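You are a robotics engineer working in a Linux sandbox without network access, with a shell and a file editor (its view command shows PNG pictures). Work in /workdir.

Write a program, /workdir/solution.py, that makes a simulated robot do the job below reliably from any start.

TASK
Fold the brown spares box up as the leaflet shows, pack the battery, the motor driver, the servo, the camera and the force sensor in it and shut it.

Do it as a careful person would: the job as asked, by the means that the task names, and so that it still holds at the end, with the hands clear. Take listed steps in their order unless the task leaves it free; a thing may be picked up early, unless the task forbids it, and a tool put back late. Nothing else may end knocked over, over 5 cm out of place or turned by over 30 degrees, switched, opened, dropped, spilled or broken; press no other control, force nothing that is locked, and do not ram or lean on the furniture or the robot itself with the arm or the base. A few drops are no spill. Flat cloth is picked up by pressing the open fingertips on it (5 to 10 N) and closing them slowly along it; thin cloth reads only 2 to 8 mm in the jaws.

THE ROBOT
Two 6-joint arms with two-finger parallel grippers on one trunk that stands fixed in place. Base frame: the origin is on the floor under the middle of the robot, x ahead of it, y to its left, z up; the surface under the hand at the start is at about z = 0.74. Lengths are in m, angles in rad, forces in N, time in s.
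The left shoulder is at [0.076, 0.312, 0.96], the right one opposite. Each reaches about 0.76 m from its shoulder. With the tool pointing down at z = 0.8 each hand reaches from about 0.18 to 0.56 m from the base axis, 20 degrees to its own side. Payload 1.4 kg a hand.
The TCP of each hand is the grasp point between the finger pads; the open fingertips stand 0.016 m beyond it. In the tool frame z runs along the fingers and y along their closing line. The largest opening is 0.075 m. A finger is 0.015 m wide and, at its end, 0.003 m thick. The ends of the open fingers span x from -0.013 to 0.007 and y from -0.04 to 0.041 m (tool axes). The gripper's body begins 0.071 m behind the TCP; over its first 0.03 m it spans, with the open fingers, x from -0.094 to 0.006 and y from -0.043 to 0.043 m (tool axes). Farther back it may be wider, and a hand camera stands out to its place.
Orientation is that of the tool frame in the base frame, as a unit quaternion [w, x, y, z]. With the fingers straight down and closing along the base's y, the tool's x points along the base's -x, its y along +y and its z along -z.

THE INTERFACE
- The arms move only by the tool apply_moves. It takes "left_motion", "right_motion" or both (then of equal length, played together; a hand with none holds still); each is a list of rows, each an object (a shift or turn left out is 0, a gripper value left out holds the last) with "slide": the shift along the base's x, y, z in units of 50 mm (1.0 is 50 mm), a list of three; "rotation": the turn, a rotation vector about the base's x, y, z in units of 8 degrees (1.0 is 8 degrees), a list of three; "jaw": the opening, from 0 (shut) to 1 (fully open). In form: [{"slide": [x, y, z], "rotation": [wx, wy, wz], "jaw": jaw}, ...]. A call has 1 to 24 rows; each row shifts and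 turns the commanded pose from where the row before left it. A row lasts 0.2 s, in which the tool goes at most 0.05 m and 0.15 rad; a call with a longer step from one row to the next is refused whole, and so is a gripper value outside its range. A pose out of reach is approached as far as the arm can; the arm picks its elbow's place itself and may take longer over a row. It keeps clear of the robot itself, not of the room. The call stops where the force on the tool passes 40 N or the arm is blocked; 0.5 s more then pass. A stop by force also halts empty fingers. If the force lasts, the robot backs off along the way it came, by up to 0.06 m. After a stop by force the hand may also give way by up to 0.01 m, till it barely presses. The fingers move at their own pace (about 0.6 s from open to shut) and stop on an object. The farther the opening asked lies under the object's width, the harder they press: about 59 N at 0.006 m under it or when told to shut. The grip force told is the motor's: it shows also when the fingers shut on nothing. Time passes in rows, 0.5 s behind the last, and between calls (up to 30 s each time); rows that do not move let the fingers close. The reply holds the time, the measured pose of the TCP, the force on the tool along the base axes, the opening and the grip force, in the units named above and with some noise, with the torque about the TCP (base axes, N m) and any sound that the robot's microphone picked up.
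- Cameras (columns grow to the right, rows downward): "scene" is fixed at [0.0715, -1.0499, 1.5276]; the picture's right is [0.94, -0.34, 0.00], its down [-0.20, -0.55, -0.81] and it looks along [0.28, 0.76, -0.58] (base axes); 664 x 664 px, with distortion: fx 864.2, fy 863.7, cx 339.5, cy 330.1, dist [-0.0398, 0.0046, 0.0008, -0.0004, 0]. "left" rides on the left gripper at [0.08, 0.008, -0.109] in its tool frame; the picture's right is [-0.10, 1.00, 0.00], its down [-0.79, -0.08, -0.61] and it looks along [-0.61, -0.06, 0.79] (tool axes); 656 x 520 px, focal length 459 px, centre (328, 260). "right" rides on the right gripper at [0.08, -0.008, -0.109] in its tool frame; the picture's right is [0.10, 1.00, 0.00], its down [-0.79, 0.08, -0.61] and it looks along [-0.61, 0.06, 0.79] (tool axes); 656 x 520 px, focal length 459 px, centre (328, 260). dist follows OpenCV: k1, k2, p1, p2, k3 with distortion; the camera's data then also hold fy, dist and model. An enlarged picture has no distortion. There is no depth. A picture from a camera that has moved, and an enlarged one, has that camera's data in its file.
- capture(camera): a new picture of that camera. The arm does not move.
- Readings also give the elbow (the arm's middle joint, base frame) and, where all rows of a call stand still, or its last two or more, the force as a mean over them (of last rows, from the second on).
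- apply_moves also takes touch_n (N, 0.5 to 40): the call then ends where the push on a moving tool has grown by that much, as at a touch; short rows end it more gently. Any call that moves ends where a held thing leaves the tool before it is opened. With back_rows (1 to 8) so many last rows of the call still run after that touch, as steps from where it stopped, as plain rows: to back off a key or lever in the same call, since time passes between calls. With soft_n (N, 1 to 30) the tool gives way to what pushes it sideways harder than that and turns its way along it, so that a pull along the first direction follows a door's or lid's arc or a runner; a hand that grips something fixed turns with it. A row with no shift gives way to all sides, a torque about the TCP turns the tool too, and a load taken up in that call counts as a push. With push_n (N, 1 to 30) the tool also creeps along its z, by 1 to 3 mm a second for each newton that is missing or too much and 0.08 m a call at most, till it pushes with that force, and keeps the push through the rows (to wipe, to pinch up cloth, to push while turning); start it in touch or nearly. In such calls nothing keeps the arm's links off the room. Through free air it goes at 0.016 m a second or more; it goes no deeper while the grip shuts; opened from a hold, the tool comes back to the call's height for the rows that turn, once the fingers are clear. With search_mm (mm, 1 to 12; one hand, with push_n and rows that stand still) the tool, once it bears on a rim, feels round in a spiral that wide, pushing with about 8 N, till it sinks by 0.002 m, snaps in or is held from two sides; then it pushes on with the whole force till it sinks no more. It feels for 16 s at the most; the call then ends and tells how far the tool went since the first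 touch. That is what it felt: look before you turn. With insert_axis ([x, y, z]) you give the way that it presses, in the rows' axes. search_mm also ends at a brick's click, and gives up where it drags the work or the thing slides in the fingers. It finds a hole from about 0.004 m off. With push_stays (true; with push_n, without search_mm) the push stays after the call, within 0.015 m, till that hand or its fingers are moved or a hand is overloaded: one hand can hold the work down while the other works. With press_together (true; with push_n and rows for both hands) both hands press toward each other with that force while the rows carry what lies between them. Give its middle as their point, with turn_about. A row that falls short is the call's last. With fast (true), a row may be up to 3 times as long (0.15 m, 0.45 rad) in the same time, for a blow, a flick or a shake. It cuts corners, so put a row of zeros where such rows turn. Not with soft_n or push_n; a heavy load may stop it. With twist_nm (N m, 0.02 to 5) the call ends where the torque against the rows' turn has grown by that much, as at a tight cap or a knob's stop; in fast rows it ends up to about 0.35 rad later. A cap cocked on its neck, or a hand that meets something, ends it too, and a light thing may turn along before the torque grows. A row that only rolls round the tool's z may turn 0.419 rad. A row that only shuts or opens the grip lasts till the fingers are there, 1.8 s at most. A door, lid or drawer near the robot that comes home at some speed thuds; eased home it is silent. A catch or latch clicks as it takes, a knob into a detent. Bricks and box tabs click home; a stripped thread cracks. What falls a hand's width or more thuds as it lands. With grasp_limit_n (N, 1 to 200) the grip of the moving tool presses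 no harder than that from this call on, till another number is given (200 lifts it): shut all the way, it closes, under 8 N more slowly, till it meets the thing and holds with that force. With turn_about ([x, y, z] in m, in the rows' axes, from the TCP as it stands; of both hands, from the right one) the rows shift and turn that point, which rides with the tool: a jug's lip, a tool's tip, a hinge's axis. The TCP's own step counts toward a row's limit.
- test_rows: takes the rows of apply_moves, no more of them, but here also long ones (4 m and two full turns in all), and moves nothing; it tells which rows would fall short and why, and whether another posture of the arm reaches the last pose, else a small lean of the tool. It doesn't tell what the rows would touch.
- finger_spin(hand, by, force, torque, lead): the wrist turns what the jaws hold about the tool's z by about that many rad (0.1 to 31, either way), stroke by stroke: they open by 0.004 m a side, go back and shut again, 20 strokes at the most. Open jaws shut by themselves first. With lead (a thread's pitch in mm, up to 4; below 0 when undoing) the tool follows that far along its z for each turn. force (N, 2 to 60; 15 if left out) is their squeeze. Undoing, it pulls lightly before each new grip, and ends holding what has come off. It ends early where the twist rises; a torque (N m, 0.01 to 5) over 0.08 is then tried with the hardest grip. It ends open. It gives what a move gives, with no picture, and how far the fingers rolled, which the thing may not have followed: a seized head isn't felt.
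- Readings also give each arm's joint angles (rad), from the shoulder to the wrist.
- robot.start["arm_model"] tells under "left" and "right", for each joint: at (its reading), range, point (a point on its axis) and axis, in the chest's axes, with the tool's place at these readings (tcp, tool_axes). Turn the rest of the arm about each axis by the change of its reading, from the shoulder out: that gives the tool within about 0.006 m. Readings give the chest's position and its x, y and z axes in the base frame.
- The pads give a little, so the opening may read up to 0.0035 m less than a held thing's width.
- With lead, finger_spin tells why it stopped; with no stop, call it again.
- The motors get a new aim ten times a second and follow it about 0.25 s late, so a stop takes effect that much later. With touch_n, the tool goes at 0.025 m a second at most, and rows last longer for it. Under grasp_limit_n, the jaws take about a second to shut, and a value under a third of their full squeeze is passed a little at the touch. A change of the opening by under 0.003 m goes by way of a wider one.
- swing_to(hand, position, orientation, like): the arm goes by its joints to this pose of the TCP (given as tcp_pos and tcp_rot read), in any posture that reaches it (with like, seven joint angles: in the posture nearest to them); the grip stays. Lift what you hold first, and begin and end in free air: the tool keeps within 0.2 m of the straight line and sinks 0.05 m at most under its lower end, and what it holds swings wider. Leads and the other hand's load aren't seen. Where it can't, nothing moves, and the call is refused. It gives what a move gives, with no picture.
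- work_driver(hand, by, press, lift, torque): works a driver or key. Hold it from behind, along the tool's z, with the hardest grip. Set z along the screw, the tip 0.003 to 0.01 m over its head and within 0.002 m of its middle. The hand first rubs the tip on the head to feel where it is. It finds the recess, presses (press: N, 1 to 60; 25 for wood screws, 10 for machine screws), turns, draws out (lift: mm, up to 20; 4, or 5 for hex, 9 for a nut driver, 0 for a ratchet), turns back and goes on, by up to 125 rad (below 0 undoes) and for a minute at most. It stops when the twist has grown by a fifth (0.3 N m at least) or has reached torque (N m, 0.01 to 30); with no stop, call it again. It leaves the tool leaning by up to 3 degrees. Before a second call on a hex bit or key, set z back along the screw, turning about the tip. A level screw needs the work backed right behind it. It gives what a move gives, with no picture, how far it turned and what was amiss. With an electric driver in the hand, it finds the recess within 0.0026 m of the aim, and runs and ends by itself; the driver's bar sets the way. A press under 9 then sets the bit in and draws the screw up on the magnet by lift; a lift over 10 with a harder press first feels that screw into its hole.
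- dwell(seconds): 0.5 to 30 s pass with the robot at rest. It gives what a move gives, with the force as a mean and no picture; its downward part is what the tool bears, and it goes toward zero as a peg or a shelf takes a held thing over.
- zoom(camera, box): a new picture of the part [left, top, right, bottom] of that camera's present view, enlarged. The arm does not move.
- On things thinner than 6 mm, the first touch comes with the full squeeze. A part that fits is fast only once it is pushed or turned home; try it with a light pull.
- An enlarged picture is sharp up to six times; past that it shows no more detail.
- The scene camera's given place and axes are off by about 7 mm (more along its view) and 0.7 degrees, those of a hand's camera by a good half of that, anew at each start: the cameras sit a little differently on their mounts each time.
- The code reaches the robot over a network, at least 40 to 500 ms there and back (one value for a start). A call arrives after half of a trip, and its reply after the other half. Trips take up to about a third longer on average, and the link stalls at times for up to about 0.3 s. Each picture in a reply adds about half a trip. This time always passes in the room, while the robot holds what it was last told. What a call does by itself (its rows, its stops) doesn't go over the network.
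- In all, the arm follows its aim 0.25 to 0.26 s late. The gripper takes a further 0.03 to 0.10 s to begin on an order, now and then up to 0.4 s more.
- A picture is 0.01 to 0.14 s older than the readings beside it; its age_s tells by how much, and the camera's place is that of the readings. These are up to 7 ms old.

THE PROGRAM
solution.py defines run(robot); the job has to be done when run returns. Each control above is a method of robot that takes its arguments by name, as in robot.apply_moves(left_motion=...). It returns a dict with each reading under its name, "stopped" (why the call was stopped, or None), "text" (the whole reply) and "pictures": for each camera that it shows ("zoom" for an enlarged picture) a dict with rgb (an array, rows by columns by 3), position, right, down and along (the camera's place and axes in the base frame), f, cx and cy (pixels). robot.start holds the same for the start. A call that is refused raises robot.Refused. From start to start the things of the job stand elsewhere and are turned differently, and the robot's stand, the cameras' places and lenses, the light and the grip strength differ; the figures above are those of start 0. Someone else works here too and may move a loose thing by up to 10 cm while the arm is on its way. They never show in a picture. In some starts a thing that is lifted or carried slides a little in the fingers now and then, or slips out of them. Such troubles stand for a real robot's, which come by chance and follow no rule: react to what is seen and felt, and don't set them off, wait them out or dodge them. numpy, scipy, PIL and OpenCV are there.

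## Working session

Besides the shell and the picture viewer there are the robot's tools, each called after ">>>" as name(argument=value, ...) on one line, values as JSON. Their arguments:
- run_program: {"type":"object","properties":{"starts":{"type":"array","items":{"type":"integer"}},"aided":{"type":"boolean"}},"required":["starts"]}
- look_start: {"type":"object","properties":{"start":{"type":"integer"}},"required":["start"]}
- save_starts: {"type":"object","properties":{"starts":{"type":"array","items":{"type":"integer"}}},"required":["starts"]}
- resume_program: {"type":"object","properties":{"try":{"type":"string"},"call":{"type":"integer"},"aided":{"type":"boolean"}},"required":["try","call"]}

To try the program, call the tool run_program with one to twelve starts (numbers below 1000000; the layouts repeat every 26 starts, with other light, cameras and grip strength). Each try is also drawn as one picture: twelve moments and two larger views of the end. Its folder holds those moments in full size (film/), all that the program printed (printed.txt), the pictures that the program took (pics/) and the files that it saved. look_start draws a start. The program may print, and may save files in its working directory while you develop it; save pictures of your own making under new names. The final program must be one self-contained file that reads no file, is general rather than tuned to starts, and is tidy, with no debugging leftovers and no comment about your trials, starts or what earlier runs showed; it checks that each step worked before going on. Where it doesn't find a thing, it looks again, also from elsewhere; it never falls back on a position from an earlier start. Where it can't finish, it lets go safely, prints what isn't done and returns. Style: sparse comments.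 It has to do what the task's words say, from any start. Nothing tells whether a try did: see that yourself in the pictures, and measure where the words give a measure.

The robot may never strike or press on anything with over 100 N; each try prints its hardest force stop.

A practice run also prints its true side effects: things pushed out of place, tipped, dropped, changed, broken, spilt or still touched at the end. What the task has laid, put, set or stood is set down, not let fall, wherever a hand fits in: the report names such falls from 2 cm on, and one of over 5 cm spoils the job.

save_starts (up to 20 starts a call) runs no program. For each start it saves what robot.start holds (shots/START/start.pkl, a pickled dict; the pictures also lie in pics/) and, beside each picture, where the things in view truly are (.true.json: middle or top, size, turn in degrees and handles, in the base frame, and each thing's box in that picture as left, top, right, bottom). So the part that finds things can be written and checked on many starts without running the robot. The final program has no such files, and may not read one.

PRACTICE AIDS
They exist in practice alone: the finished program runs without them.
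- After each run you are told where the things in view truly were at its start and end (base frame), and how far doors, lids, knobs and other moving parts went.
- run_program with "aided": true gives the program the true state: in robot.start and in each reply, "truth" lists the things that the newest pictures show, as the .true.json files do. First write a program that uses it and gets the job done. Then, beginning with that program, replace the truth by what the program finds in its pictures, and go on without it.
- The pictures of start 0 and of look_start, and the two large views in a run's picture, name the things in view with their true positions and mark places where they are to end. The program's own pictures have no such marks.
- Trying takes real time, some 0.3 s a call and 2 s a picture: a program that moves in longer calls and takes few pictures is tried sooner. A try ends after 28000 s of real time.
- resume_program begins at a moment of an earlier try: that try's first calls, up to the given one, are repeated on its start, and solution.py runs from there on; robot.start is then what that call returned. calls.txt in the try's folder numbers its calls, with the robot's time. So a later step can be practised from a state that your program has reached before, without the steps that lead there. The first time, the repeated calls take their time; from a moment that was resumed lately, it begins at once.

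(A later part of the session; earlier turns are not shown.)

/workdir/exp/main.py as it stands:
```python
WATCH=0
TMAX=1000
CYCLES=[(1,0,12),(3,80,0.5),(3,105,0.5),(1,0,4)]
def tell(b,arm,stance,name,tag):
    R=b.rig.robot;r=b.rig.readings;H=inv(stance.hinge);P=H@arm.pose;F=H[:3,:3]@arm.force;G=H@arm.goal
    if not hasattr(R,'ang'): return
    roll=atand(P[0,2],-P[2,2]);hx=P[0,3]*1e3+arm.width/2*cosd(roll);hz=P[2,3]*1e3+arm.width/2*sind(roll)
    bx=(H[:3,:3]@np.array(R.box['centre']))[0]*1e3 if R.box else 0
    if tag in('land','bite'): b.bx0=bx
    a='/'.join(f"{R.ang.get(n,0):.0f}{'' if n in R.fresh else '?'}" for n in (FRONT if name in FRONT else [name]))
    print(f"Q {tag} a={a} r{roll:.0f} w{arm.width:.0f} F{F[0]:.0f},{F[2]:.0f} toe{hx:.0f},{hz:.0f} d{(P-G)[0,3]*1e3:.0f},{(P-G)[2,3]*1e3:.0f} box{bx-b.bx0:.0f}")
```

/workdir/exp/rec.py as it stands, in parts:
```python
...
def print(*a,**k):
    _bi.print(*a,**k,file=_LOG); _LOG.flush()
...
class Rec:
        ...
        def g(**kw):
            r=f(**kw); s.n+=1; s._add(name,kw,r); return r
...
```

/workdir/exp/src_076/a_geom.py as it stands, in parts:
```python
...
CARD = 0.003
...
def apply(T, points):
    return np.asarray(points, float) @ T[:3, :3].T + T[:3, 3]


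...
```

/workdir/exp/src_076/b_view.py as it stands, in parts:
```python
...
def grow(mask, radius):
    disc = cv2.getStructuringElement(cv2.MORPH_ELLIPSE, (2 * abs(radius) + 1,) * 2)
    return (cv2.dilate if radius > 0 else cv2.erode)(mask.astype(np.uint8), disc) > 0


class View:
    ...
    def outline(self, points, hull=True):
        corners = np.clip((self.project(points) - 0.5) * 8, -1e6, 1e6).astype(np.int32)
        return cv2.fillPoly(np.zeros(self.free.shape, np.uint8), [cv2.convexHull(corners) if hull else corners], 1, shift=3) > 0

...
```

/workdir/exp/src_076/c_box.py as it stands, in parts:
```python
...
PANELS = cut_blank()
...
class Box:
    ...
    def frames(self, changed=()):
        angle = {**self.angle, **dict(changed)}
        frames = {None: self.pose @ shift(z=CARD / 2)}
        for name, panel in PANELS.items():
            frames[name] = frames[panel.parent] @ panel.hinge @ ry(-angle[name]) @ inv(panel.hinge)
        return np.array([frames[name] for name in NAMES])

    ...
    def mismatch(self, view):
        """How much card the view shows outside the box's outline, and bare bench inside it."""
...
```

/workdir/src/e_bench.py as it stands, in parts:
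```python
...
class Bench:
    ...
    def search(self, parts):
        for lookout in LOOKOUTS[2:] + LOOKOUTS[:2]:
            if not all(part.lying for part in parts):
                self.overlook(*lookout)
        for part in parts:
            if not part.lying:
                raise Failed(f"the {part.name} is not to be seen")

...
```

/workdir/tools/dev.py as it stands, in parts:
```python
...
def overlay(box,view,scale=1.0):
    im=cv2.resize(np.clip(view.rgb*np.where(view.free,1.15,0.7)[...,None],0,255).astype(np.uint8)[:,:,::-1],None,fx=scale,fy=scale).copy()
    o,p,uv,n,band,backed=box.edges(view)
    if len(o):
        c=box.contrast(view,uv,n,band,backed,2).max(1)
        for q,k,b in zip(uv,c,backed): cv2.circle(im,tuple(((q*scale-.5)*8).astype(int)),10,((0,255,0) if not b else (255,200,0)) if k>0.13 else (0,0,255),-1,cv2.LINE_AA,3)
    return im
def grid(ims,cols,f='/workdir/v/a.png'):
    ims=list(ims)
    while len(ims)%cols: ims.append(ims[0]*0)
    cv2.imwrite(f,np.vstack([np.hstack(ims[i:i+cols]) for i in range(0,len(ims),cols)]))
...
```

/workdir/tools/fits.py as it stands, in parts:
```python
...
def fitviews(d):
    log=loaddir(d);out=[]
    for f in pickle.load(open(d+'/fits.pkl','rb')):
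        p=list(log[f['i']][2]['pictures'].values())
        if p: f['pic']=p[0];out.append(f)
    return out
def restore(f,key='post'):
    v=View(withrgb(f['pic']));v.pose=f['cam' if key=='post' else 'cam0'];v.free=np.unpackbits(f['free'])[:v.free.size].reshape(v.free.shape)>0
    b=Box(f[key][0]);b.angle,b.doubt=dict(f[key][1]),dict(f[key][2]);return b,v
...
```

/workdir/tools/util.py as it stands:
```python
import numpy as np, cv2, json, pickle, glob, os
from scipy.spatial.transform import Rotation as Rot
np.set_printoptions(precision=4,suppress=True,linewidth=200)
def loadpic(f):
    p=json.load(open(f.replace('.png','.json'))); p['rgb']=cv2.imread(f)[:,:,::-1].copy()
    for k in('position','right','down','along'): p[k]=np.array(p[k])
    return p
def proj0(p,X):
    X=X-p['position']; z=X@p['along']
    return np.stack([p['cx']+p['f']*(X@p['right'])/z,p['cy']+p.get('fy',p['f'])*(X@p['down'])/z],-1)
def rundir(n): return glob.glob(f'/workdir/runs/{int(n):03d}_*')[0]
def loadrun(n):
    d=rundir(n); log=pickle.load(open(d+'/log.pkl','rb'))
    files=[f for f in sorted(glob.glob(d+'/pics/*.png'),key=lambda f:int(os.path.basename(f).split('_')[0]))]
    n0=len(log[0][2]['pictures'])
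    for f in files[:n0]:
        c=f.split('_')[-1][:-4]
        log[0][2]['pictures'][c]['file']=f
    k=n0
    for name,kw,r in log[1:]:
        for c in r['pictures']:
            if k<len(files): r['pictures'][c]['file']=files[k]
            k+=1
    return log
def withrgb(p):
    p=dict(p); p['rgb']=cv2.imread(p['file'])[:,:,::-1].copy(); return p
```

```bash
cd /workdir && W=190 ./sl 078_start8 300 335; echo; W=190 ./sl 078_start3 468 502; echo;  W=190 ./sl 078_start10 478 520
```

```text
#255 t652 r 13,-116,131 d -2,-1,4 F -5,-2,0 w75.3 | box 295,97,20
  #256 fit 27/304 box 404,4,17.9 fw=30~10(48) wt=45~10(-7) iw=6~10(54) rs=115~7(86) rfe=81~10(83) rbe=84~7(91) ls=88~7 lfe=83~10(79) lbe=91~7
#258 t670 l 94,69,131 d 0,3,-1 F 3,-2,1 w74.8 |
  #259 fit 28/339 box 373,37,2.7 fw=116~2(48) wt=30~6(-7) iw=56~8(54) ls=83~1(71) lfe=84~3(79)
#261 t686 l 45,210,43 d 2,2,-2 F 3,0,-1 w74.8 |
  #262 fit 140/146 box 299,97,20.5 wt=9~10 iw=38~10 ls=83~1(71)
#263 t689 l 45,210,3 d 2,2,1 F 4,-2,15 w74.9 |
#264 t695 r 0,-45,43 d -2,-1,4 F -6,-3,1 w75.3 |
  #265 fit 193/265 box 304,100,20.3 fw=47~1(48) wt=11~10(-7) iw=22~10(54) rs=85~1(86) rfe=82~1(83) rbe=93~1 ls=71~1(72) lfe=79~1(79) lbe=83~3
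STOPPED the box has moved
#266 t700 l 45,210,80 d 1,2,-2 F 2,-1,-1 w74.9 r 0,-45,80 d -1,-1,-1 F 1,0,-2 w75.3 |
#267 t701 l 45,210,80 d 1,1,-2 F 0,1,-2 w74.9 |
#268 t702 r 0,-45,80 d -1,-1,-1 F 0,-0,-1 w75.3 |
#269 t705 r -21,-115,131 d -1,0,-0 F 4,2,0 w75.3 |
  #270 fit 272/332 box 304,100,20.3 fw=46~1(48) wt=8~7(-7) iw=40~6(54) rs=85~1 rfe=82~1(83) rbe=94~1(91) ls=71~1 lfe=77~1(79) lbe=83~2
#271 t711 l 45,240,43 d 1,1,0 F 0,0,1 w74.9 |
  #272 fit 106/108 box 297,97,20.0 wt=8~10(-7) iw=38~10(54)
#273 t715 l 45,240,3 d 2,0,0 F 1,-1,13 w74.9 |
#274 t717 r 0,-45,43 d 1,-1,4 F 3,0,0 w75.3 |
  #275 fit 206/273 box 301,101,20.6 fw=47~1(48) wt=8~10(-7) iw=22~10(54) rs=86~1(86) rfe=82~1(83) rbe=94~1 ls=71~1(72) lfe=78~1(79) lbe=82~3
STOPPED the box has moved
#276 t722 l 45,240,80 d 1,1,-2 F 0,0,-2 w74.6 r 0,-45,80 d -1,0,-1 F 1,0,-2 w75.3 |
#277 t723 l 45,240,80 d 0,1,-1 F 1,-1,-1 w74.6 |
#278 t725 r 0,-45,80 d -1,1,-1 F 1,1,-1 w75.3 |

  #363 fit 67/111 box 383,-26,1.6 flap=65~1(69) rbe=90~10(90) rw=103~1(103) lbe=90~10(90) lw=103~10(103)
Q rest 66 a=69 r-4 w75 F1,-1 toe43,63 d1,-2 box-2
#364 t831 l -67,308,95 d 0,-0,0 F -1,1,0 w74.9 | box 388,-23,2
  #365 fit 187/240 box 382,-23,1.6 flap=66~1(69)
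hold right 8 0.043 6 14 75
#366 t835 r -52,158,43 d 0,2,-3 F 0,-1,-2 w74.8 |
#368 t844 r 0,-18,43 d 1,0,1 F -0,-0,2 w74.8 |
  #369 fit 223/255 box 386,-27,1.4
#370 t847 r 0,-18,3 d -2,0,-1 F -2,-4,27 w74.7 |
#371 t850 l -14,305,66 d -1,1,-0 F 0,-0,2 w74.9 |
  #372 fit 144/189 box 381,-24,0.8 flap=67~1(69)
STOPPED the box has moved
#373 t853 l -14,305,91 d 0,1,-2 F 0,0,-2 w74.9 r 0,-18,80 d 1,1,-2 F 4,2,-1 w74.8 | box 387,-24,1
#374 t854 l -14,305,91 d 0,1,-1 F 0,-1,-1 w74.9 |
#375 t855 r 0,-18,80 d 0,1,-2 F 3,1,-1 w74.8 |
#376 t858 r -23,-115,131 d -0,3,-1 F 2,2,-1 w74.8 |
  #377 fit 222/257 box 384,-23,1.4
hold right 8 0.043 6 14 75
#378 t863 r 0,-18,43 d 0,1,2 F 0,1,1 w74.8 |
  #379 fit 232/254 box 385,-27,1.2
#380 t866 r 0,-18,3 d -2,0,-0 F 1,-3,24 w74.8 |
#381 t868 l -14,305,66 d 0,0,1 F -0,0,2 w74.9 |
  #382 fit 147/193 box 380,-25,0.6 flap=67~1(69)
STOPPED the box has moved
#383 t871 l -14,305,91 d -1,0,-1 F 0,0,-2 w74.9 r 0,-18,80 d -1,0,-1 F 0,-1,-2 w74.8 | box 386,-25,1

  #358 fit 126/194 box 381,-20,-3.0 flap=71~1(71)
#359 t771 l -14,305,21 d -1,2,-0 F -2,-0,-0 w1.8 | box 373,-20,-3 flap=70
#360 t772 l -14,297,66 d -0,3,-2 F 2,-1,-3 w1.8 | flap=66 lid=5
#361 t774 l -14,279,108 d 1,3,-1 F 1,-1,-4 w1.8 | box 373,-19,-3 flap=64 lid=11
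#362 t775 l -14,257,147 d 1,3,-1 F 3,-2,-5 w1.8 | flap=53
#363 t776 l -14,227,180 d 1,1,0 F -0,-0,-4 w1.8 | box 373,-18,-3 flap=41
#364 t778 l -14,190,206 d 2,-1,1 F -3,1,-6 w1.8 | flap=29 bw=55
#365 t779 l -14,150,224 d 1,-1,-0 F 1,2,-6 w1.8 | flap=20 bw=67
#366 t781 l -14,106,233 d 1,0,-1 F -3,5,-10 w1.8 | flap=10 bw=79
#367 t782 l -14,61,234 d 2,5,-1 F -1,4,-11 w1.8 | flap=2 bw=90
#369 t787 l -14,263,145 d -1,0,-1 F -1,0,1 w74.4 | flap=38 lid=-0
#370 t789 l -14,263,195 d 2,1,-2 F -1,-1,-1 w74.4 | box 373,-17,-3
#371 t791 r -1,-4,43 d 1,1,-1 F 1,1,-1 w74.8 | box 373,-19,-3
#373 t798 l -65,125,91 d 1,-1,2 F -1,1,2 w74.4 |
  #374 fit 297/374 box 381,-19,-2.8 bw=35~1(36) lid=2~1(-0) flap=36~8(38)
#375 t806 l -10,482,49 d 1,0,1 F 1,0,0 w74.4 |
pick battery left [396.51 461.42] 180.0 {'turned': 180, 'span': np.float64(33.0), 'pitch': 0, 'sway': 0, 'opening': np.float64(57.0)}
#377 t808 l -7,481,-1 d -0,0,2 F -2,-0,8 w56.3 |
#378 t810 l -7,481,-1 d 0,1,2 F -3,-2,10 w33.5 |
#379 t811 l -7,481,35 d 0,1,-2 F 1,1,-3 w33.5 |
#381 t821 l 35,36,77 d 0,-0,1 F -0,-1,1 w33.5 | box 307,-197,7 bw=34
  #382 fit 8/133 box 376,-13,10.8
STOPPED the box has moved
#384 t824 l 35,36,102 d 0,-1,-3 F 0,0,-3 w33.5 |
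#387 t833 r -15,-116,131 d -1,-1,1 F -2,-2,-0 w74.8 |
  #388 fit 12/260 box 352,-25,3.1
#389 t838 r 93,-71,131 d 0,0,-0 F -5,-4,-1 w74.8 |
  #390 fit 10/239 box 363,-8,-2.1
```

```bash
cd /workdir && sed -n '/^class Box/,$p' src/c_box.py | head -230
```

```text
class Box:
    """Pose and crease angles of the blank, kept up to date by fitting its edges to pictures."""

    locked = False

    def __init__(self, pose):
        self.pose = pose
        self.angle = dict.fromkeys(NAMES, 0.0)
        self.doubt = dict.fromkeys(NAMES, 0.1)
        self.unseen = set()

    def expect(self, name, angle, doubt):
        self.angle[name], self.doubt[name] = angle, doubt
        (self.unseen.add if doubt > 2.5 else self.unseen.discard)(name)

    def lock(self):
        self.locked = True
        for name in (*FRONT, *FRONT_EARS, "left side", "right side"):
            self.expect(name, {"wall top": 79, "inner wall": 100}.get(name, 90), 0.1)

    def middle(self, name):
        return apply(self.frame(name), np.r_[PANELS[name].outline.mean(0) / 1000, 0])

    def frames(self, changed=()):
        angle = {**self.angle, **dict(changed)}
        frames = {None: self.pose @ shift(z=CARD / 2)}
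        for name, panel in PANELS.items():
            frames[name] = frames[panel.parent] @ panel.hinge @ ry(-angle[name]) @ inv(panel.hinge)
        return np.array([frames[name] for name in NAMES])

    def frame(self, name, changed=()):
        return self.frames(changed)[NAMES.index(name)]

    def hinge(self, name):
        """Frame on a crease: x toward the unfolded panel, z to the side that it folds to."""
        return self.frame(PANELS[name].parent) @ PANELS[name].hinge

    def cloud(self, changed=(), without=()):
        flat, owner = np.r_[GRID, RIM[::2]], np.r_[panel_at(GRID), RIM_PANEL[::2]]
        T = self.frames(changed)[owner]
        points = np.einsum("nij,nj->ni", T[:, :3, :3], flat) + T[:, :3, 3]
        return points[~np.isin(owner, [NAMES.index(name) for name in without])]

    def edges(self, view, changed=(), among=None):
        """Edge points that the view should show: panel, point, pixel, normal, width in pixels, kind."""
        frames, eye = self.frames(changed), view.pose[:3, 3]
        index = np.arange(len(RIM)) if among is None else np.flatnonzero(among[RIM_PANEL])
        owner, T, cut = RIM_PANEL[index], frames[RIM_PANEL[index]], RIM_CUT[index]
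        middle = np.einsum("nij,nj->ni", T[:, :3, :3], RIM[index]) + T[:, :3, 3]
        out, face = np.einsum("nij,nj->ni", T[:, :3, :3], RIM_OUT[index]), T[:, :3, 2]
        sight = unit(eye - middle)
        along, facing = np.cross(face, out), dot(face, sight)
        across = unit(np.cross(along, sight))
        across *= np.sign(dot(across, out))[:, None]
        other = np.where(cut, owner, RIM_NEXT[index])
        next_face = frames[other, :3, 2]
        scored = (other > owner) & (facing > 0.3) & (dot(next_face, sight) > 0.1)
        corner = (face + next_face) / np.maximum(1 + dot(face, next_face), 0.5)[:, None]
        lift = CARD / 2 * np.where((cut | scored)[:, None], corner * np.sign(facing)[:, None], across)
        point = middle + lift
        uv = view.project(point)
        normal = unit((view.project(point + 0.001 * along) - uv)[:, ::-1] * (1, -1))
        normal *= np.sign(dot(normal, view.project(point + 0.001 * across) - uv))[:, None]
        far = np.where(cut[:, None], middle - lift, point + 0.004 * out * scored[:, None])
        band = np.maximum(dot(view.project(far) - uv, normal), 0)
        beyond = middle + across * (np.abs(dot(lift, across)) + 0.001)[:, None]
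        hidden, backed = np.zeros((2, len(index)), bool)
        for number, panel in enumerate(frames):
            source, targets = apply(inv(panel), eye), apply(inv(panel), [point, beyond])
            reach = source[2] / (source[2] - targets[..., 2:] + 1e-12)
            hit = (panel_at(source + reach * (targets - source)) == number) & (owner != number) & (reach[..., 0] > 0)
            hidden |= hit[0] & (reach[0, :, 0] < 1)
            backed |= hit[1]
        kind = np.select([scored, ~backed, band > 1], [SCORED, OUTLINE, ON_CARD], FAINT)
        keep = ~hidden & (cut | (kind != FAINT)) & ((np.abs(facing) > 0.04) | (band > 3))
        keep &= ~(scored & np.isin(other, [NAMES.index("wall top"), NAMES.index("inner wall")]))
        keep &= ~(RIM_COVERED[index] & self.locked)
        if among is not None:
            keep &= scored | among[other]
        keep &= view.shows(uv) & view.shows(uv + normal * (band[:, None] + 3))
        return [values[keep] for values in (np.minimum(owner, other), point, uv, normal, band, kind)]

    @staticmethod
    def contrast(view, uv, normal, band, kind, reach):
        """How much each place along each normal looks like a scored line, or like an edge with its fluted cut face."""
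        steps = np.arange(-reach, reach + 1)[None, :, None, None]
        beside = np.linspace(-7.5, 7.5, 6)[None, None, :, None] * (normal[:, ::-1] * (1, -1))[:, None, None]

        def read(image, *offsets):
            places = (uv[:, None, None] + (steps + np.reshape(offset, (-1, 1, 1, 1))) * normal[:, None, None] for offset in offsets)
            return np.array([sample(image, place + beside) for place in places])

        inside, face, end, outside = read(view.warmth, -1.5, 1.5, band - 1.5, band + 1.5).mean(3)
        drop = 0.6 * (inside - face) + np.where(kind == ON_CARD, -0.5, 0.4)[:, None] * (end - outside)
        lines = read(view.level, -3, 0.3 * band, 0.7 * band, band + 3)
        flutes = np.tensordot((-0.5, 0.5, 0.5, -0.5), lines.std(3) / (lines.mean(3) + 20), 1)
        wide = np.clip(band[:, None] / 3 - 1, 0, 1)
        edge = np.minimum(drop / (np.maximum(inside, 0) + 15) + wide * flutes, 1.03 - wide + 3 * flutes)
        shades = lines.mean(3)
        step = np.abs(shades[0] - shades[3]) - 0.5 * np.abs(shades[0] + shades[3] - shades[1] - shades[2])
        edge = np.maximum(edge, np.minimum(1.5 * step / (shades[0] + 20), 0.25) * ((kind != OUTLINE) & (band < 3))[:, None])
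        left, middle, right = read(view.level, -band, 0, band).mean(3)
        valley = np.minimum((left + right) / 2 - middle, 2 * (np.minimum(left, right) - middle)) / (middle + 1)
        shown = view.shows(uv[:, None] + steps[..., 0] * normal[:, None])
        return shown * np.where((kind == SCORED)[:, None], 2.8 * valley * (inside > 14) * (valley < 0.2), edge)

    def sure(self):
        return CARRIES @ np.array([self.doubt[name] > 2.5 for name in NAMES]) == 0

    def search_pose(self, view, spread, swing):
        opened = {name: min(angle, 60) for name, angle in self.angle.items() if self.doubt[name] > 2.5}
        _, point, _, normal, _, kind = self.edges(view, opened, self.sure())
        if len(kind) < 10:
            return
        card = blur(view.brown & view.free, 4) / (blur(view.free, 4) + 1e-3)
        slope = -10 * np.dstack(np.gradient(card)[::-1]) * view.free[..., None]
        dark = cv2.morphologyEx(blur(np.log(view.level), 2.5), cv2.MORPH_BLACKHAT, np.ones((21, 21), np.uint8))
        features = np.dstack([slope, np.clip(dark / 0.06 - 0.4, 0, 0.8) * (card > 0.6) * view.free]).astype(np.float32)
        due = np.c_[normal * (kind == OUTLINE)[:, None], np.choose(kind, (0.5, 1, 1, 0.5))]
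        steps = np.arange(-int(spread / 0.003), int(spread / 0.003) + 1) * 0.003
        moves = np.array([(x, y, 0) for x in steps for y in steps])
        best, few = (0, self.pose), slice(None, None, 1 + len(kind) // 150)
        for yaw in np.arange(-int(swing / 1.5), int(swing / 1.5) + 1) * 1.5:
            turned = apply(self.pose @ rz(yaw) @ inv(self.pose), point[few])
            score = dot(sample(features, view.project(turned + moves[:, None])), due[few]).sum(1)
            score *= 1 - 0.1 * dot(moves, moves) / spread ** 2 - 0.1 * (yaw / swing) ** 2
            if score.max() > best[0]:
                best = (score.max(), shift(*moves[score.argmax()]) @ self.pose @ rz(yaw))
        self.pose = best[1]

    def search_angle(self, view, name, taken):
        """Tries all angles of a doubtful crease on the edges not taken yet and returns whether one stands out."""
        expected, number = self.angle[name], NAMES.index(name)
        tried = np.arange(-40 if "ear" in name else -6, {"inner wall": 80, "back wall": 96, "lid": 100}.get(name, 135), 2.0)
        if name == "wall top" or self.doubt[name] < 5 or name not in self.unseen:
            tried = expected + np.arange(-3, 3.1, 0.25) * self.doubt[name]
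        scores = -0.3 * np.log1p(((tried - expected) / self.doubt[name]) ** 2 / 2)
        for i, angle in enumerate(tried):
            owner, _, uv, normal, band, kind = self.edges(view, {name: angle}, CARRIES[:, number])
            if len(owner):
                seen = np.clip(self.contrast(view, uv, normal, band, kind, 3).max(1), 0, 0.3) - 0.13
                seen = np.where(sample(taken, uv) > 0.5, np.minimum(seen, 0.03), seen)
                scores[i] += np.where((owner == number) & (kind != FAINT), seen, np.maximum(seen, 0))[kind != SCORED].sum()
        self.angle[name] = tried[np.argmax(scores)]
        return scores.max() > scores[np.abs(tried - self.angle[name]) > 15].max(initial=-9) + 0.6

    def fit(self, view, spread=0.02, swing=6, camera=(0.002, 0.4), reaches=(12, 8, 5, 4, 3, 3)):
        """Fits box and camera to the view. Returns, for each panel, how many edge points were due and found."""
        if spread > 0.004:
            self.search_pose(view, spread, swing)
        doubts = np.array([self.doubt[name] for name in NAMES])
        sigma = np.r_[[camera[0]] * 3, np.radians([camera[1]] * 3), spread, spread, np.radians(np.r_[swing, doubts])]
        moved, view.ambiguous = np.zeros(len(sigma)), []
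        if doubts.max() > 2.5:
            self.refine(view, sigma, moved, reaches[:3], self.sure())
            taken = np.zeros(view.free.shape, np.float32)
            for _, _, uv, normal, _, kind in zip(*self.edges(view, among=self.sure())):
                ends = [tuple(map(int, uv + side * normal[::-1] * (1, -1))) for side in (-7, 7)]
                cv2.line(taken, *ends, int(kind == OUTLINE), 7)
            view.ambiguous = [name for name in NAMES if self.doubt[name] > 2.5 and not self.search_angle(view, name, taken)]
        due, found, view.covariance = self.refine(view, sigma, moved, reaches)
        for name, doubt in zip(NAMES, np.degrees(np.sqrt(np.diag(view.covariance)[9:]))):
            self.doubt[name] = min(self.doubt[name], max(doubt, 1.0))
        return due, found

    def mismatch(self, view):
        """How much card the view shows outside the box's outline, and bare bench inside it."""
        shape, bare = np.zeros(view.free.shape, bool), (np.abs(view.tint) < 0.12) & (view.level > 100)
        for panel, T in zip(PANELS.values(), self.frames()):
            for z in (-CARD / 2, CARD / 2):
                shape |= view.outline(apply(T, np.insert(panel.outline / 1000, 2, z, axis=1)), hull=False)
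        _, patches = cv2.connectedComponents(grow(view.brown, -2).astype(np.uint8))
        return grow(view.free & np.where(shape, bare, (patches > 0) & np.isin(patches, patches[shape])), -3).sum() / 4000

    def track(self, view, spread, swing):
        """Fits to the view, searching more widely if need be. Returns whether the fit is to be believed."""
        before, tries, suspects = (self.pose, view.pose, dict(self.angle), dict(self.doubt)), [], []
        for reach, turning, doubting in ((spread, swing, False), (max(spread, 0.05), max(swing, 12), False), (0.03, 8, True)):
            self.pose, view.pose, self.angle = before[0], before[1], dict(before[2])
            self.doubt = {name: 10 if doubting and name in suspects else doubt for name, doubt in before[3].items()}
            due, found = self.fit(view, reach, turning)
            score = found.sum() / (due.sum() + 5) - min(self.mismatch(view), 0.25)
            seen = found @ CARRIES >= np.maximum(6, 0.5 * due @ CARRIES)
            tries.append((score - 0.01 * len(tries), seen, view.ambiguous, self.pose, view.pose, self.angle, self.doubt))
            amiss = ((found < 0.5 * due - 5) | (score < 0.7)) & [before[3][name] > 0.5 for name in NAMES]
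            suspects += itertools.compress(NAMES, amiss)
            if score > 0.85 and not amiss.any():
                break
        score, seen, ambiguous, *state = max(tries, key=lambda entry: entry[0])
        view.score = score, len(tries)
        self.pose, view.pose, self.angle, self.doubt = state if score > 0.52 else before
        for name, shown in zip(NAMES, seen & (score > 0.52)):
            if not shown:
                self.angle[name] = before[2][name]
            if shown and self.doubt[name] < 5 and not set(chain(name)[-1 - ("ear" in name):]) & set(ambiguous):
                self.unseen.discard(name)
            else:
                self.doubt[name] = before[3][name]
        return score > 0.52

    def refine(self, view, sigma, moved, reaches, among=None):
        due, found, weight = np.zeros(len(NAMES)), np.zeros(len(NAMES)), np.diag(sigma ** -2.0)
        for reach in reaches:
            owner, point, uv, normal, band, kind = self.edges(view, among=among)
            if len(owner) < 8:
                break
            contrast = self.contrast(view, uv, normal, band, kind, reach + 1)
            steps = np.arange(-reach, reach + 1)
            peak = np.argmax(contrast[:, 1:-1] * (1 - 0.4 * (steps / reach) ** 2), axis=1)
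            before, top, after = (contrast[np.arange(len(peak)), peak + i] for i in range(3))
            miss = steps[peak] + np.clip((after - before) / (2 * np.maximum(2 * top - before - after, 1e-3)), -1, 1)
            trust = np.where(kind >= SCORED, 0.25, 0.5) * np.clip(top / 0.15 - 0.7, 0, 1) / (1 + (miss / (0.45 * reach)) ** 2) ** 2
            pull = np.stack([dot(view.project(point + 1e-4 * axis) - uv, normal) for axis in np.eye(3)], axis=1) / 1e-4
            hinges = self.frames() @ np.array([panel.hinge for panel in PANELS.values()])
            folds = -dot(np.cross(point[:, None] - hinges[:, :3, 3], pull[:, None]), hinges[:, :3, 1]) * CARRIES[owner]
            J = np.c_[-pull, -np.cross(point - view.pose[:3, 3], pull),
                      pull[:, :2], np.cross(point - self.pose[:3, 3], pull)[:, 2], folds]
            weight = J.T @ (trust[:, None] * J) + np.diag(sigma ** -2.0)
            step = np.linalg.solve(weight, J.T @ (trust * miss) - moved / sigma ** 2)
            moved += step
            view.pose = nudged(view.pose, step[:6])
            self.pose = shift(*step[6:8]) @ self.pose @ rz(np.degrees(step[8]))
            for name, change in zip(NAMES, np.degrees(step[9:])):
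                self.angle[name] += change
            met = (top > 0.13) & (np.abs(miss) < 2 + (kind == SCORED))
            due, found = (np.bincount(owner[counted], minlength=len(NAMES)) for counted in (met | (kind != FAINT), met))
        return due, found, np.linalg.inv(weight)


def find_blank(views):
```

```bash
cd /workdir && cat tools/fits.py | head -40; cat exp/rec.py | head -90; ls runs/078_start10 runs/078_start10/film
```

```text
# fits.py [runprefix|-] [cols] [scale] [calls...]: overlays of the fits of a run
from dev import *
def fitviews(d):
    log=loaddir(d);out=[]
    for f in pickle.load(open(d+'/fits.pkl','rb')):
        p=list(log[f['i']][2]['pictures'].values())
        if p: f['pic']=p[0];out.append(f)
    return out
def restore(f,key='post'):
    v=View(withrgb(f['pic']));v.pose=f['cam' if key=='post' else 'cam0'];v.free=np.unpackbits(f['free'])[:v.free.size].reshape(v.free.shape)>0
    b=Box(f[key][0]);b.angle,b.doubt=dict(f[key][1]),dict(f[key][2]);return b,v
if __name__=='__main__':
    A=sys.argv[1:]+['-','3','0.7'][len(sys.argv)-1:]
    d=sorted(glob.glob('runs/*' if A[0]=='-' else f'runs/{A[0]}*'))[-1]
    F={f['n']:f for f in fitviews(d)};ims=[]
    for n,f in F.items():
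        if A[3:] and str(n) not in A[3:]: continue
        im=overlay(*restore(f),float(A[2]));cv2.putText(im,str(n),(5,25),0,0.8,(255,0,255),2);ims.append(im)
    grid(ims,int(A[1]))


import pickle as _pk, builtins as _bi, traceback as _tb
np.set_printoptions(precision=2,suppress=True,linewidth=200)
_LOG=open('log.txt','w')
def print(*a,**k):
    _bi.print(*a,**k,file=_LOG); _LOG.flush()
def _f(v): return ','.join(f'{x:.0f}' for x in v)
def _tn(n): return n[17:].replace('lid wing','wing').replace('lid flap','flap')
def _ab(n): return n if ' ' not in n else ''.join(w[0] for w in n.split())
class Rec:
    def __init__(s,robot):
        s._r=robot; s.start=robot.start; s.Refused=robot.Refused; s.log=[]; s.n=0; s.ang={}; s.shown={}; s.box=None; s._add('start',{},robot.start)
    def _add(s,name,kw,r):
        d={k:v for k,v in r.items() if k!='pictures'}
        d['pictures']={c:{k:v for k,v in p.items() if k!='rgb'} for c,p in r.get('pictures',{}).items()}
        s.log.append((name,kw,d)); s.reply=r
        s.fresh=[_tn(t['name']) for t in r.get('truth',[])]
        for t in r.get('truth',[]):
            if 'now' in t and t['name'].startswith('brown'): s.ang[_tn(t['name'])]=t['now']
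            if t['name']=='brown spares box': s.box=t
        if name in('apply_moves','dwell'):
            ex=[l for l in r['text'].split('\n') if not l.startswith(('left_','right_','chest','t:','left joints','right joints','stops so far'))]
            if ex: print('   !!',s.n,ex)
    def news(s):
        o=[f"box {_f(np.r_[np.array(s.box['centre'][:2])*1e3,s.box['yaw']])}"+(f"/tilt{s.box['tilt']}" if s.box['tilt'] else '')] if s.box else []
        for k,v in s.ang.items():
            if abs(v-s.shown.get(k,0))>0.9: s.shown[k]=v;o.append(f'{_ab(k)}={v:.0f}')
        return ' '.join(o)
    def __getattr__(s,name):
        f=getattr(s._r,name)
        def g(**kw):
            r=f(**kw); s.n+=1; s._add(name,kw,r); return r
        return g
_play=Rig.play
def _p(s,**k):
    arms=[a for a in s.arms if a.rows]
    try: _play(s,**k)
    finally:
        B=inv(_BOX[0].pose) if _BOX else np.eye(4)
        print(f"#{s.robot.n} t{s.readings['t']:.0f}",*[f"{a.name[0]} {_f((B@a.goal)[:3,3]*1e3)} d {_f((B@a.pose-B@a.goal)[:3,3]*1e3)} F {_f(B[:3,:3]@a.force)} w{a.width:.1f}"+(f' LIM{a.slack(a.goal):.0f}' if a.slack(a.goal)<0 else '') for a in arms],'|',s.robot.news())
        if _BENCH:
            f=_io.BytesIO();_P(f).dump(_BENCH[0]);_STATES[s.robot.n]=f.getvalue()
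Rig.play=_p
import io as _io, base64 as _b64
_STATES={};_BENCH=[]
class _P(_pk.Pickler):
    def persistent_id(s,o):
        if isinstance(o,Rec): return 'robot'
        if isinstance(o,type) and globals().get(o.__name__) is o and o.__module__==Rig.__module__: return o.__name__
class _U(_pk.Unpickler):
    def persistent_load(s,k): return _ROB[0] if k=='robot' else globals()[k]
_binit=Bench.__init__
def _bi2(s,r): _binit(s,r);_BENCH[:]=[s]
Bench.__init__=_bi2
def resumed(robot):
    global TAG
    B=[(a,c,_U(_io.BytesIO(_b64.b64decode(s))).load()) for a,c,s in _SAVED]
    TAG,c,b=min(B,key=lambda e:sum(np.abs(np.subtract(e[2].rig.readings[k],robot.start[k])).sum() for k in('left_tcp_pos','right_tcp_pos')))
    _BENCH[:]=[b];_BOX[:]=[b.box];robot.n=c;b.rig.readings=dict(robot.start);print('resumed',TAG)
    return b
_FITS=[];_BOX=[];_ROB=[]
_fit=Box.fit
def _ft(s,view,*a,**k):
    un=[n for n in NAMES if s.doubt[n]>2.5]; p0=view.pose
    pre=(s.pose,dict(s.angle),dict(s.doubt))
    due,found=_fit(s,view,*a,**k);_BOX[:]=[s];R=_ROB[0]
    if len(a)<3:
        _FITS.append(dict(n=R.n,i=len(R.log)-1,pre=pre,cam0=p0,args=a,post=(s.pose,dict(s.angle),dict(s.doubt)),cam=view.pose,free=np.packbits(view.free),truth=dict(R.ang),fresh=R.fresh,box=R.box))
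    if len(a)<3: print(f"  #{R.n} fit {found.sum():.0f}/{due.sum():.0f} box {_f(s.pose[:2,3]*1e3)},{heading(s.pose):.1f} cam {_f(gap(p0,view.pose)*1e3)}",*[f"{_ab(n)}={s.angle[n]:.0f}~{s.doubt[n]:.0f}"+(f"({R.ang[n]:.0f})" if n in R.fresh else '') for n in NAMES[1:] if n in un or n in R.fresh and not (s.locked and n in FRONT) and abs(s.angle[n]-R.ang[n])>4])
    return due,found
Box.fit=_ft
_conf=Bench.confirm
def _cf(s,arm):
    _conf(s,arm)
    if globals().get('WATCH'): s.scene()
Bench.confirm=_cf
_run=run
def run(robot):
    R=Rec(robot);_ROB[:]=[R]
    try: _run(R)
    except Exception:
        print(_tb.format_exc())
    finally: _pk.dump(R.log,open('log.pkl','wb'));_pk.dump(_STATES,open('states.pkl','wb'));_pk.dump(_FITS,open('fits.pkl','wb'))
_play2=Rig.play
def _p2(s,**k):
    if s.readings['t']>globals().get('TMAX',1e9): raise SystemError('time cap')
    _play2(s,**k)
Rig.play=_p2
runs/078_start10:
calls.txt
film
film.png
fits.pkl
log.pkl
log.txt
pics
printed.txt
solution.py
states.pkl

runs/078_start10/film:
00_0s.png
01_46s.png
02_75s.png
03_115s.png
04_165s.png
05_213s.png
06_298s.png
07_371s.png
08_512s.png
09_704s.png
10_782s.png
11_895s.png
```

```bash
cd /workdir && cat src/f_move.py
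```

```text
# Moving parts.

class Hold:
    """How the jaws sit on a part: their turn against it, the width between them and the hand's lean."""

    def __init__(self, turned, span, pitch, sway):
        self.turned, self.span, self.pitch, self.sway = turned, span, pitch, sway
        self.opening = min(75, span + 24)

    def frame(self, shut=True, righted=0.0):
        """The hand in the part's frame. Shutting squares the part in the jaws; righting the hand tilts the part."""
        low = 1 + 6 * sind(abs(self.pitch)) + self.opening / 2 * sind(abs(self.sway))
        turned, sway = (90 * round(self.turned / 90), 0) if shut else (self.turned, self.sway)
        centre = mm(z=8 + 24 * sind(abs(self.pitch) * righted))
        return centre @ rz(turned) @ ry(self.pitch * (1 - righted)) @ rx(sway) @ DOWN @ mm(z=(8 - low) / cosd(self.pitch))


class Mover(Bench):
    def awkwardness(self, arm, pose, above, opening, cloud):
        slack = min(arm.slack(pose), arm.slack(above))
        if slack < 2 or off_block(arm.balls(arm.believed(above), 75), BODY) < 0:
            return np.inf
        return max(0, 8 - slack) + 3000 * max(0, 0.005 - self.clearance(arm, pose, opening, cloud, False))

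    def best_release(self, arm, hold, places, cloud):
        best = (np.inf, None, None)
        for (cost, place), righted in itertools.product(places, (0, 0.5, 1) if hold.pitch else (0,)):
            cost, pose = cost + abs(hold.pitch) * righted, place @ hold.frame(righted=righted)
            if cost < best[0]:
                cost += self.awkwardness(arm, pose, mm(z=72) @ pose, hold.span + 6, cloud)
                best = min(best, (cost, pose, place), key=lambda entry: entry[0])
        return best

    def best_grasp(self, part, places):
        cloud, best, releases, part.lying = self.standing(), (np.inf, None, None), {}, False
        holds = sorted((cost + 0.6 * abs(pitch) + 2 * abs(sway), turned, span, pitch, sway) for (cost, turned, span), pitch, sway
                       in itertools.product(part.grips(), (0, -12, 12, -22, 22, -30, 30, -37, 37, -44, 44), (0, -8, 8, -14, 14)))
        for (cost, *style), arm in itertools.product(holds, self.arms):
            if cost > best[0] - 20:
                break
            hold = Hold(*style)
            pose = part.pose @ hold.frame(shut=False)
            cost += self.awkwardness(arm, pose, pose @ mm(z=-48), hold.opening, cloud)
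            cost += min(np.abs(arm.posture(pose @ mm(z=-48)) - arm.posture(arm.goal)).max() / 4, 20)
            if cost < best[0]:
                key = arm, round(hold.turned / 90) % 4, hold.pitch
                if key not in releases:
                    releases[key] = self.best_release(arm, hold, places, cloud)[0]
                best = min(best, (cost + releases[key], arm, hold), key=lambda entry: entry[0])
        part.lying = True
        if best[1] is None:
            raise Failed(f"the {part.name} is out of reach")
        return best[1:]

    def locate(self, part):
        part.lying, tried = False, []
        for above in (110, 150, 150):
            if not part.lying:
                self.glance(self.face(part.pose[:3, 3], above, tried))
        self.search([part])

    def pick(self, part, places):
        """Looks from just over the part until it lies as planned, and takes it up."""
        seen = False
        for _ in range(6):
            if not part.lying:
                self.locate(part)
            arm, hold = self.best_grasp(part, places)
            grasp = part.pose @ hold.frame(shut=False)
            if seen and np.linalg.norm(gap(arm.goal, grasp @ mm(z=-48)) * (1, 1, 1, 0.06, 0.06, 0.06)) < 0.022:
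                break
            view = self.glance(self.travel(arm.jaw(75), grasp @ mm(z=-48), grasp))
            arm.trust(view)
            seen = part.lying = part in view.parts
        else:
            raise Stopped(f"the {part.name} does not lie still")
        print('pick', part.name, arm.name, part.pose[:2, 3] * 1000, heading(part.pose), vars(hold))
        part.lying = False
        arm.jaw(hold.opening).to(grasp @ mm(z=-30), grasp @ mm(z=-7), speed=0.1).to(grasp, speed=0.03, push=(0, 0, -3)).go()
        arm.jaw(0, 1).go(grasp_limit_n=PART_GRIP)
        if arm.width < 14:
            raise Stopped(f"the jaws missed the {part.name}")
        arm.load, arm.hold, hold.span = part, hold, arm.width + 2
        return arm.to(grasp @ mm(z=-36), speed=0.1).go()

    def carry(self, arm, goal):
        """Goes round the far side of the lid, so that the part stays over the bench."""
        to_box, far = inv(self.box.pose), np.sign(self.box.pose[0, 0])
        (x, y, _), (_, goal_y, _) = 1000 * apply(to_box, [arm.goal[:3, 3], goal[:3, 3]])
        if self.box.locked and y > 110 > goal_y:
            corners = [(x, max(y, 335), 40), (150 * far, 335, 40)] if x * far < 120 else []
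            for corner in [*corners, (150 * far, 70, 72)]:
                point = apply(self.box.pose, np.array(corner) / 1000)
                there, then = (atand(y - 0.3 * arm.side, x - 0.06) for x, y, _ in (point, goal[:3, 3]))
                self.travel(arm, self.within_reach(arm, frame((rz(there - then) @ goal)[:3, :3], point)))
        return self.travel(arm, goal).go()

    def put(self, arm, places, in_box):
        part, before = arm.load, self.box.pose
        arm.load = None
        _, pose, place = self.best_release(arm, arm.hold, places, self.standing())
        arm.load = part
        if pose is None:
            raise Failed(f"there is no place for the {part.name} within reach")
        self.carry(arm, mm(z=72 if in_box else 36) @ pose)
        if in_box:
            self.confirm(arm)
            pose, place = (self.box.pose @ inv(before) @ T for T in (pose, place))
        if arm.width < 12:
            raise Stopped(f"the {part.name} has slipped")
        arm.to(mm(z=55 if in_box else 30) @ pose).to(mm(z=14) @ pose, speed=0.09).to(pose, speed=0.03).go()
        arm.load, part.pose, part.lying = None, place, True
        arm.jaw(arm.width + 10, 1).wait(1).to(pose @ mm(z=-26), mm(z=72) @ pose, speed=0.1).go(grasp_limit_n=200)

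    def move(self, part, places, in_box=False):
        arm = next((arm for arm in self.arms if arm.load is part), None) or self.pick(part, places)
        self.put(arm, places, in_box)
        return arm

    def slots(self, part):
        """Places in the box for a part, with their cost, around its own and clear of those packed."""
        x, y, yaw = part.slot
        places = []
        for turned in (0, 180, 90, 270):
            offers = []
            for right, back in itertools.product(range(-12, 13, 4), repeat=2):
                place = mm(x + right, y + back, 4) @ rz(yaw + turned)
                over = np.abs(1000 * apply(place, part.shape(part.size))[:, :2] - (0, 2)) - (72, 62)
                gaps = [apart(part.balls(self.box.pose @ place), other.balls()) for other in self.parts if other.packed and other is not part]
                cost = 0.6 * np.hypot(right, back) + 4 * max(0, over.max()) + 3000 * max(0, 0.002 - min(gaps, default=1))
                offers.append((cost + abs(sind(turned)) * (part.size[0] - part.size[1]), self.box.pose @ place))
            places += sorted(offers, key=lambda offer: offer[0])[:5]
        return sorted(places, key=lambda offer: offer[0])

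    def inside(self, part):
        return part.lying and np.all(np.abs((inv(self.box.pose) @ part.pose)[:2, 3]) < (0.064, 0.054))

    def pack(self, part):
        self.measured()
        if not part.lying and part not in (self.left.load, self.right.load):
            self.locate(part)
        if not self.inside(part):
            arm = self.move(part, self.slots(part), in_box=True)
            view = self.look(arm.jaw(75, 1))
            print('packed', [(p.name, (inv(self.box.pose) @ p.pose)[:2, 3] * 1000) for p in view.parts])
        part.packed = self.inside(part)
```

```bash
cd /workdir && cat tools/dev.py | head -60; ./py - <<'E'
import sys;sys.path.insert(0,'tools')
from fits import *
ims=[]
for d,ns in (('runs/078_start3',(372,)),('runs/078_start8',(265,275))):
    F={}
    for f in fitviews(d): F.setdefault(f['n'],f)
    for n in ns:
        b,v=restore(F[n]);im=overlay(b,v,1.0)
        shape, bare = np.zeros(v.free.shape, bool), (np.abs(v.tint) < 0.12) & (v.level > 100)
        for panel, T in zip(PANELS.values(), b.frames()):
            for z in (-CARD / 2, CARD / 2):
                shape |= v.outline(apply(T, np.insert(panel.outline / 1000, 2, z, axis=1)), hull=False)
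        _, patches = cv2.connectedComponents(grow(v.brown, -2).astype(np.uint8))
        m=grow(v.free & np.where(shape, bare, (patches > 0) & np.isin(patches, patches[shape])), -3)
        im[m>0]=(255,0,255);print(n,b.mismatch(v));ims.append(cv2.resize(im,None,fx=.7,fy=.7))
grid(ims,3)
E
```

```text
import sys; sys.path.insert(0,'/workdir/tools')
from util import *
exec(''.join(open(f).read() for f in sorted(glob.glob('/workdir/src/[a-z]_*.py'))))
exec(open('/workdir/exp/main.py').read())
def overlay(box,view,scale=1.0):
    im=cv2.resize(np.clip(view.rgb*np.where(view.free,1.15,0.7)[...,None],0,255).astype(np.uint8)[:,:,::-1],None,fx=scale,fy=scale).copy()
    o,p,uv,n,band,backed=box.edges(view)
    if len(o):
        c=box.contrast(view,uv,n,band,backed,2).max(1)
        for q,k,b in zip(uv,c,backed): cv2.circle(im,tuple(((q*scale-.5)*8).astype(int)),10,((0,255,0) if not b else (255,200,0)) if k>0.13 else (0,0,255),-1,cv2.LINE_AA,3)
    return im
def grid(ims,cols,f='/workdir/v/a.png'):
    ims=list(ims)
    while len(ims)%cols: ims.append(ims[0]*0)
    cv2.imwrite(f,np.vstack([np.hstack(ims[i:i+cols]) for i in range(0,len(ims),cols)]))
def tname(n): return n[17:].replace('lid wing','wing').replace('lid flap','flap')
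def shot(s):
    st=pickle.load(open(f'/workdir/shots/{s}/start.pkl','rb'));T={}
    for f in glob.glob(f'/workdir/shots/{s}/pics/*.true.json'):
        for t in json.load(open(f))['things']: T[t['name']]=t
    return st,T
def readpose(r,h):
    w=list(r[h+'_tcp_rot']);return frame(Rot.from_quat(w[1:]+w[:1]).as_matrix(),r[h+'_tcp_pos'])
def loaddir(d):
    log=pickle.load(open(d+'/log.pkl','rb'))
    files=sorted(glob.glob(d+'/pics/*.png'),key=lambda f:int(os.path.basename(f).split('_')[0]))
    k=len(log[0][2]['pictures'])
    for f in files[:k]: log[0][2]['pictures'][f.split('_')[-1][:-4]]['file']=f
    for name,kw,r in log[1:]:
        for c in r['pictures']:
            if k<len(files): r['pictures'][c]['file']=files[k]
            k+=1
    return log
class Replay:
    Refused=KeyError
    def __init__(s,d): s.log=loaddir(d);s.i=0;s.start=s.get(0)
    def get(s,i): r=dict(s.log[i][2]);r['pictures']={c:withrgb(p) for c,p in r['pictures'].items()};return r
    def __getattr__(s,n):
        def g(**k):
            s.i+=1
            while s.log[s.i][0]!=n: s.i+=1
            return s.get(s.i)
        return g
def loadset():
    S=pickle.load(open('/workdir/set.pkl','rb'))
    for s,D in sorted(S.items()):
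        vs=[]
        for p,bx,pose,free,name in D['views']:
            v=View(withrgb(p));v.pose=pose;v.free=np.unpackbits(free).reshape(v.free.shape)>0;v.bx=bx;v.name=name;vs.append(v)
        yield s,D['T'],D['box'],vs
PRY=[(21,22)];SOFT=[6]
def tell(*a): pass
372 0.24925
265 2.1965
275 1.08725
```

View /workdir/v/a.png

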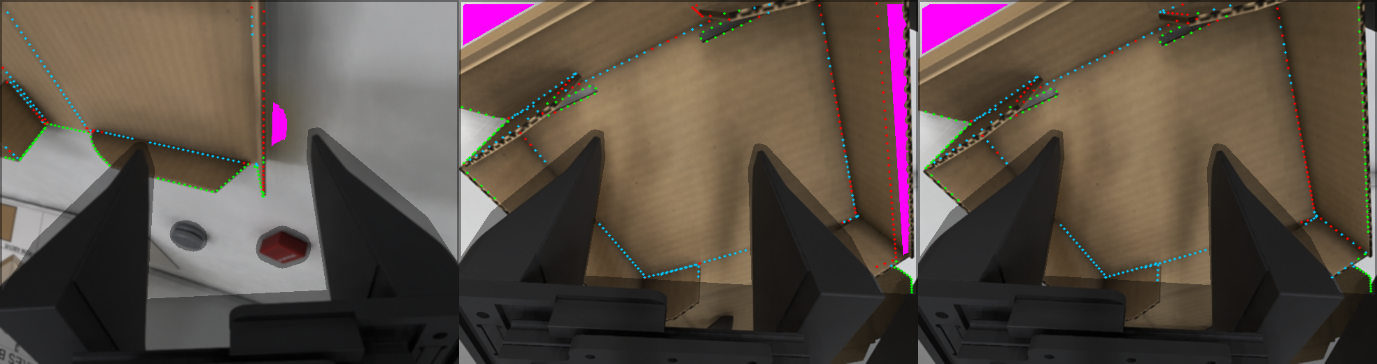

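```bash
cd /workdir && ./py - <<'E'
import re,glob,numpy as np
good=[];bad=[]
for f in sorted(glob.glob('runs/07[3-8]*/log.txt')):
    T=None
    for l in open(f,errors='ignore'):
        m=re.search(r'\| box (-?\d+),(-?\d+),(-?\d+)',l)
        if m: T=np.array(m.groups(),float)
        m=re.search(r'#(\d+) fit (\d+)/(\d+) box (-?\d+),(-?\d+),(-?[\d.]+)',l)
        if m and T is not None:
            n,a,b,x,y,w=map(float,m.groups());e=np.hypot(x-T[0],y-T[1]);ew=abs((w-T[2]+180)%360-180)
            (good if e<16 and ew<4 else bad).append((round(a/(b+5),2),int(b),f[5:-8],int(n),round(e),round(ew)))
print(len(good),np.percentile([g[0] for g in good],[0.2,0.5,1,2,5,20,50]))
print(sorted(good)[:16]);print(len(bad));print(sorted(bad)[::-1][:24])
E
```

```text
4287 [0.43   0.5    0.5686 0.63   0.71   0.79   0.85  ]
[(0.07, 39, '075_start10', 173, 6, 1), (0.14, 39, '075_start10', 173, 14, 3), (0.26, 57, '075_start10', 157, 11, 0), (0.28, 62, '075_start10', 157, 5, 0), (0.3, 217, '073_start12', 455, 1, 1), (0.31, 62, '075_start10', 157, 5, 1), (0.31, 196, '073_start5', 218, 13, 1), (0.42, 252, '073_start5', 272, 7, 0), (0.43, 215, '073_start0', 238, 15, 1), (0.43, 348, '074_start1', 414, 5, 0), (0.44, 312, '073_start5', 210, 6, 1), (0.45, 121, '078_start7', 450, 5, 2), (0.46, 452, '074_start1', 473, 4, 0), (0.46, 452, '074_start1', 473, 4, 0), (0.47, 116, '078_start0', 432, 10, 1), (0.48, 117, '078_start9', 385, 3, 1)]
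214
[(0.95, 146, '075_start10', 184, 22, 0), (0.75, 160, '078_start7', 314, 16, 2), (0.75, 160, '078_start7', 314, 16, 2), (0.75, 160, '078_start7', 314, 16, 2), (0.7, 75, '075_start10', 173, 39, 0), (0.69, 40, '075_start5', 133, 23, 1), (0.69, 40, '075_start5', 133, 23, 1), (0.69, 40, '075_start5', 133, 22, 1), (0.67, 82, '078_start5', 121, 19, 1), (0.67, 81, '078_start5', 121, 19, 1), (0.66, 126, '073_start12', 498, 23, 0), (0.66, 125, '073_start12', 498, 24, 0), (0.65, 32, '075_start5', 141, 23, 1), (0.64, 144, '076_start1', 101, 43, 1), (0.64, 31, '075_start5', 141, 26, 1), (0.64, 31, '075_start5', 141, 26, 1), (0.63, 156, '074_start2', 407, 23, 0), (0.63, 145, '076_start1', 101, 43, 1), (0.63, 145, '076_start1', 101, 43, 1), (0.63, 143, '076_start1', 128, 43, 0), (0.62, 140, '076_start1', 128, 43, 0), (0.62, 140, '076_start1', 128, 43, 0), (0.59, 99, '078_start11', 177, 35, 3), (0.59, 87, '076_start11', 370, 29, 0)]
```

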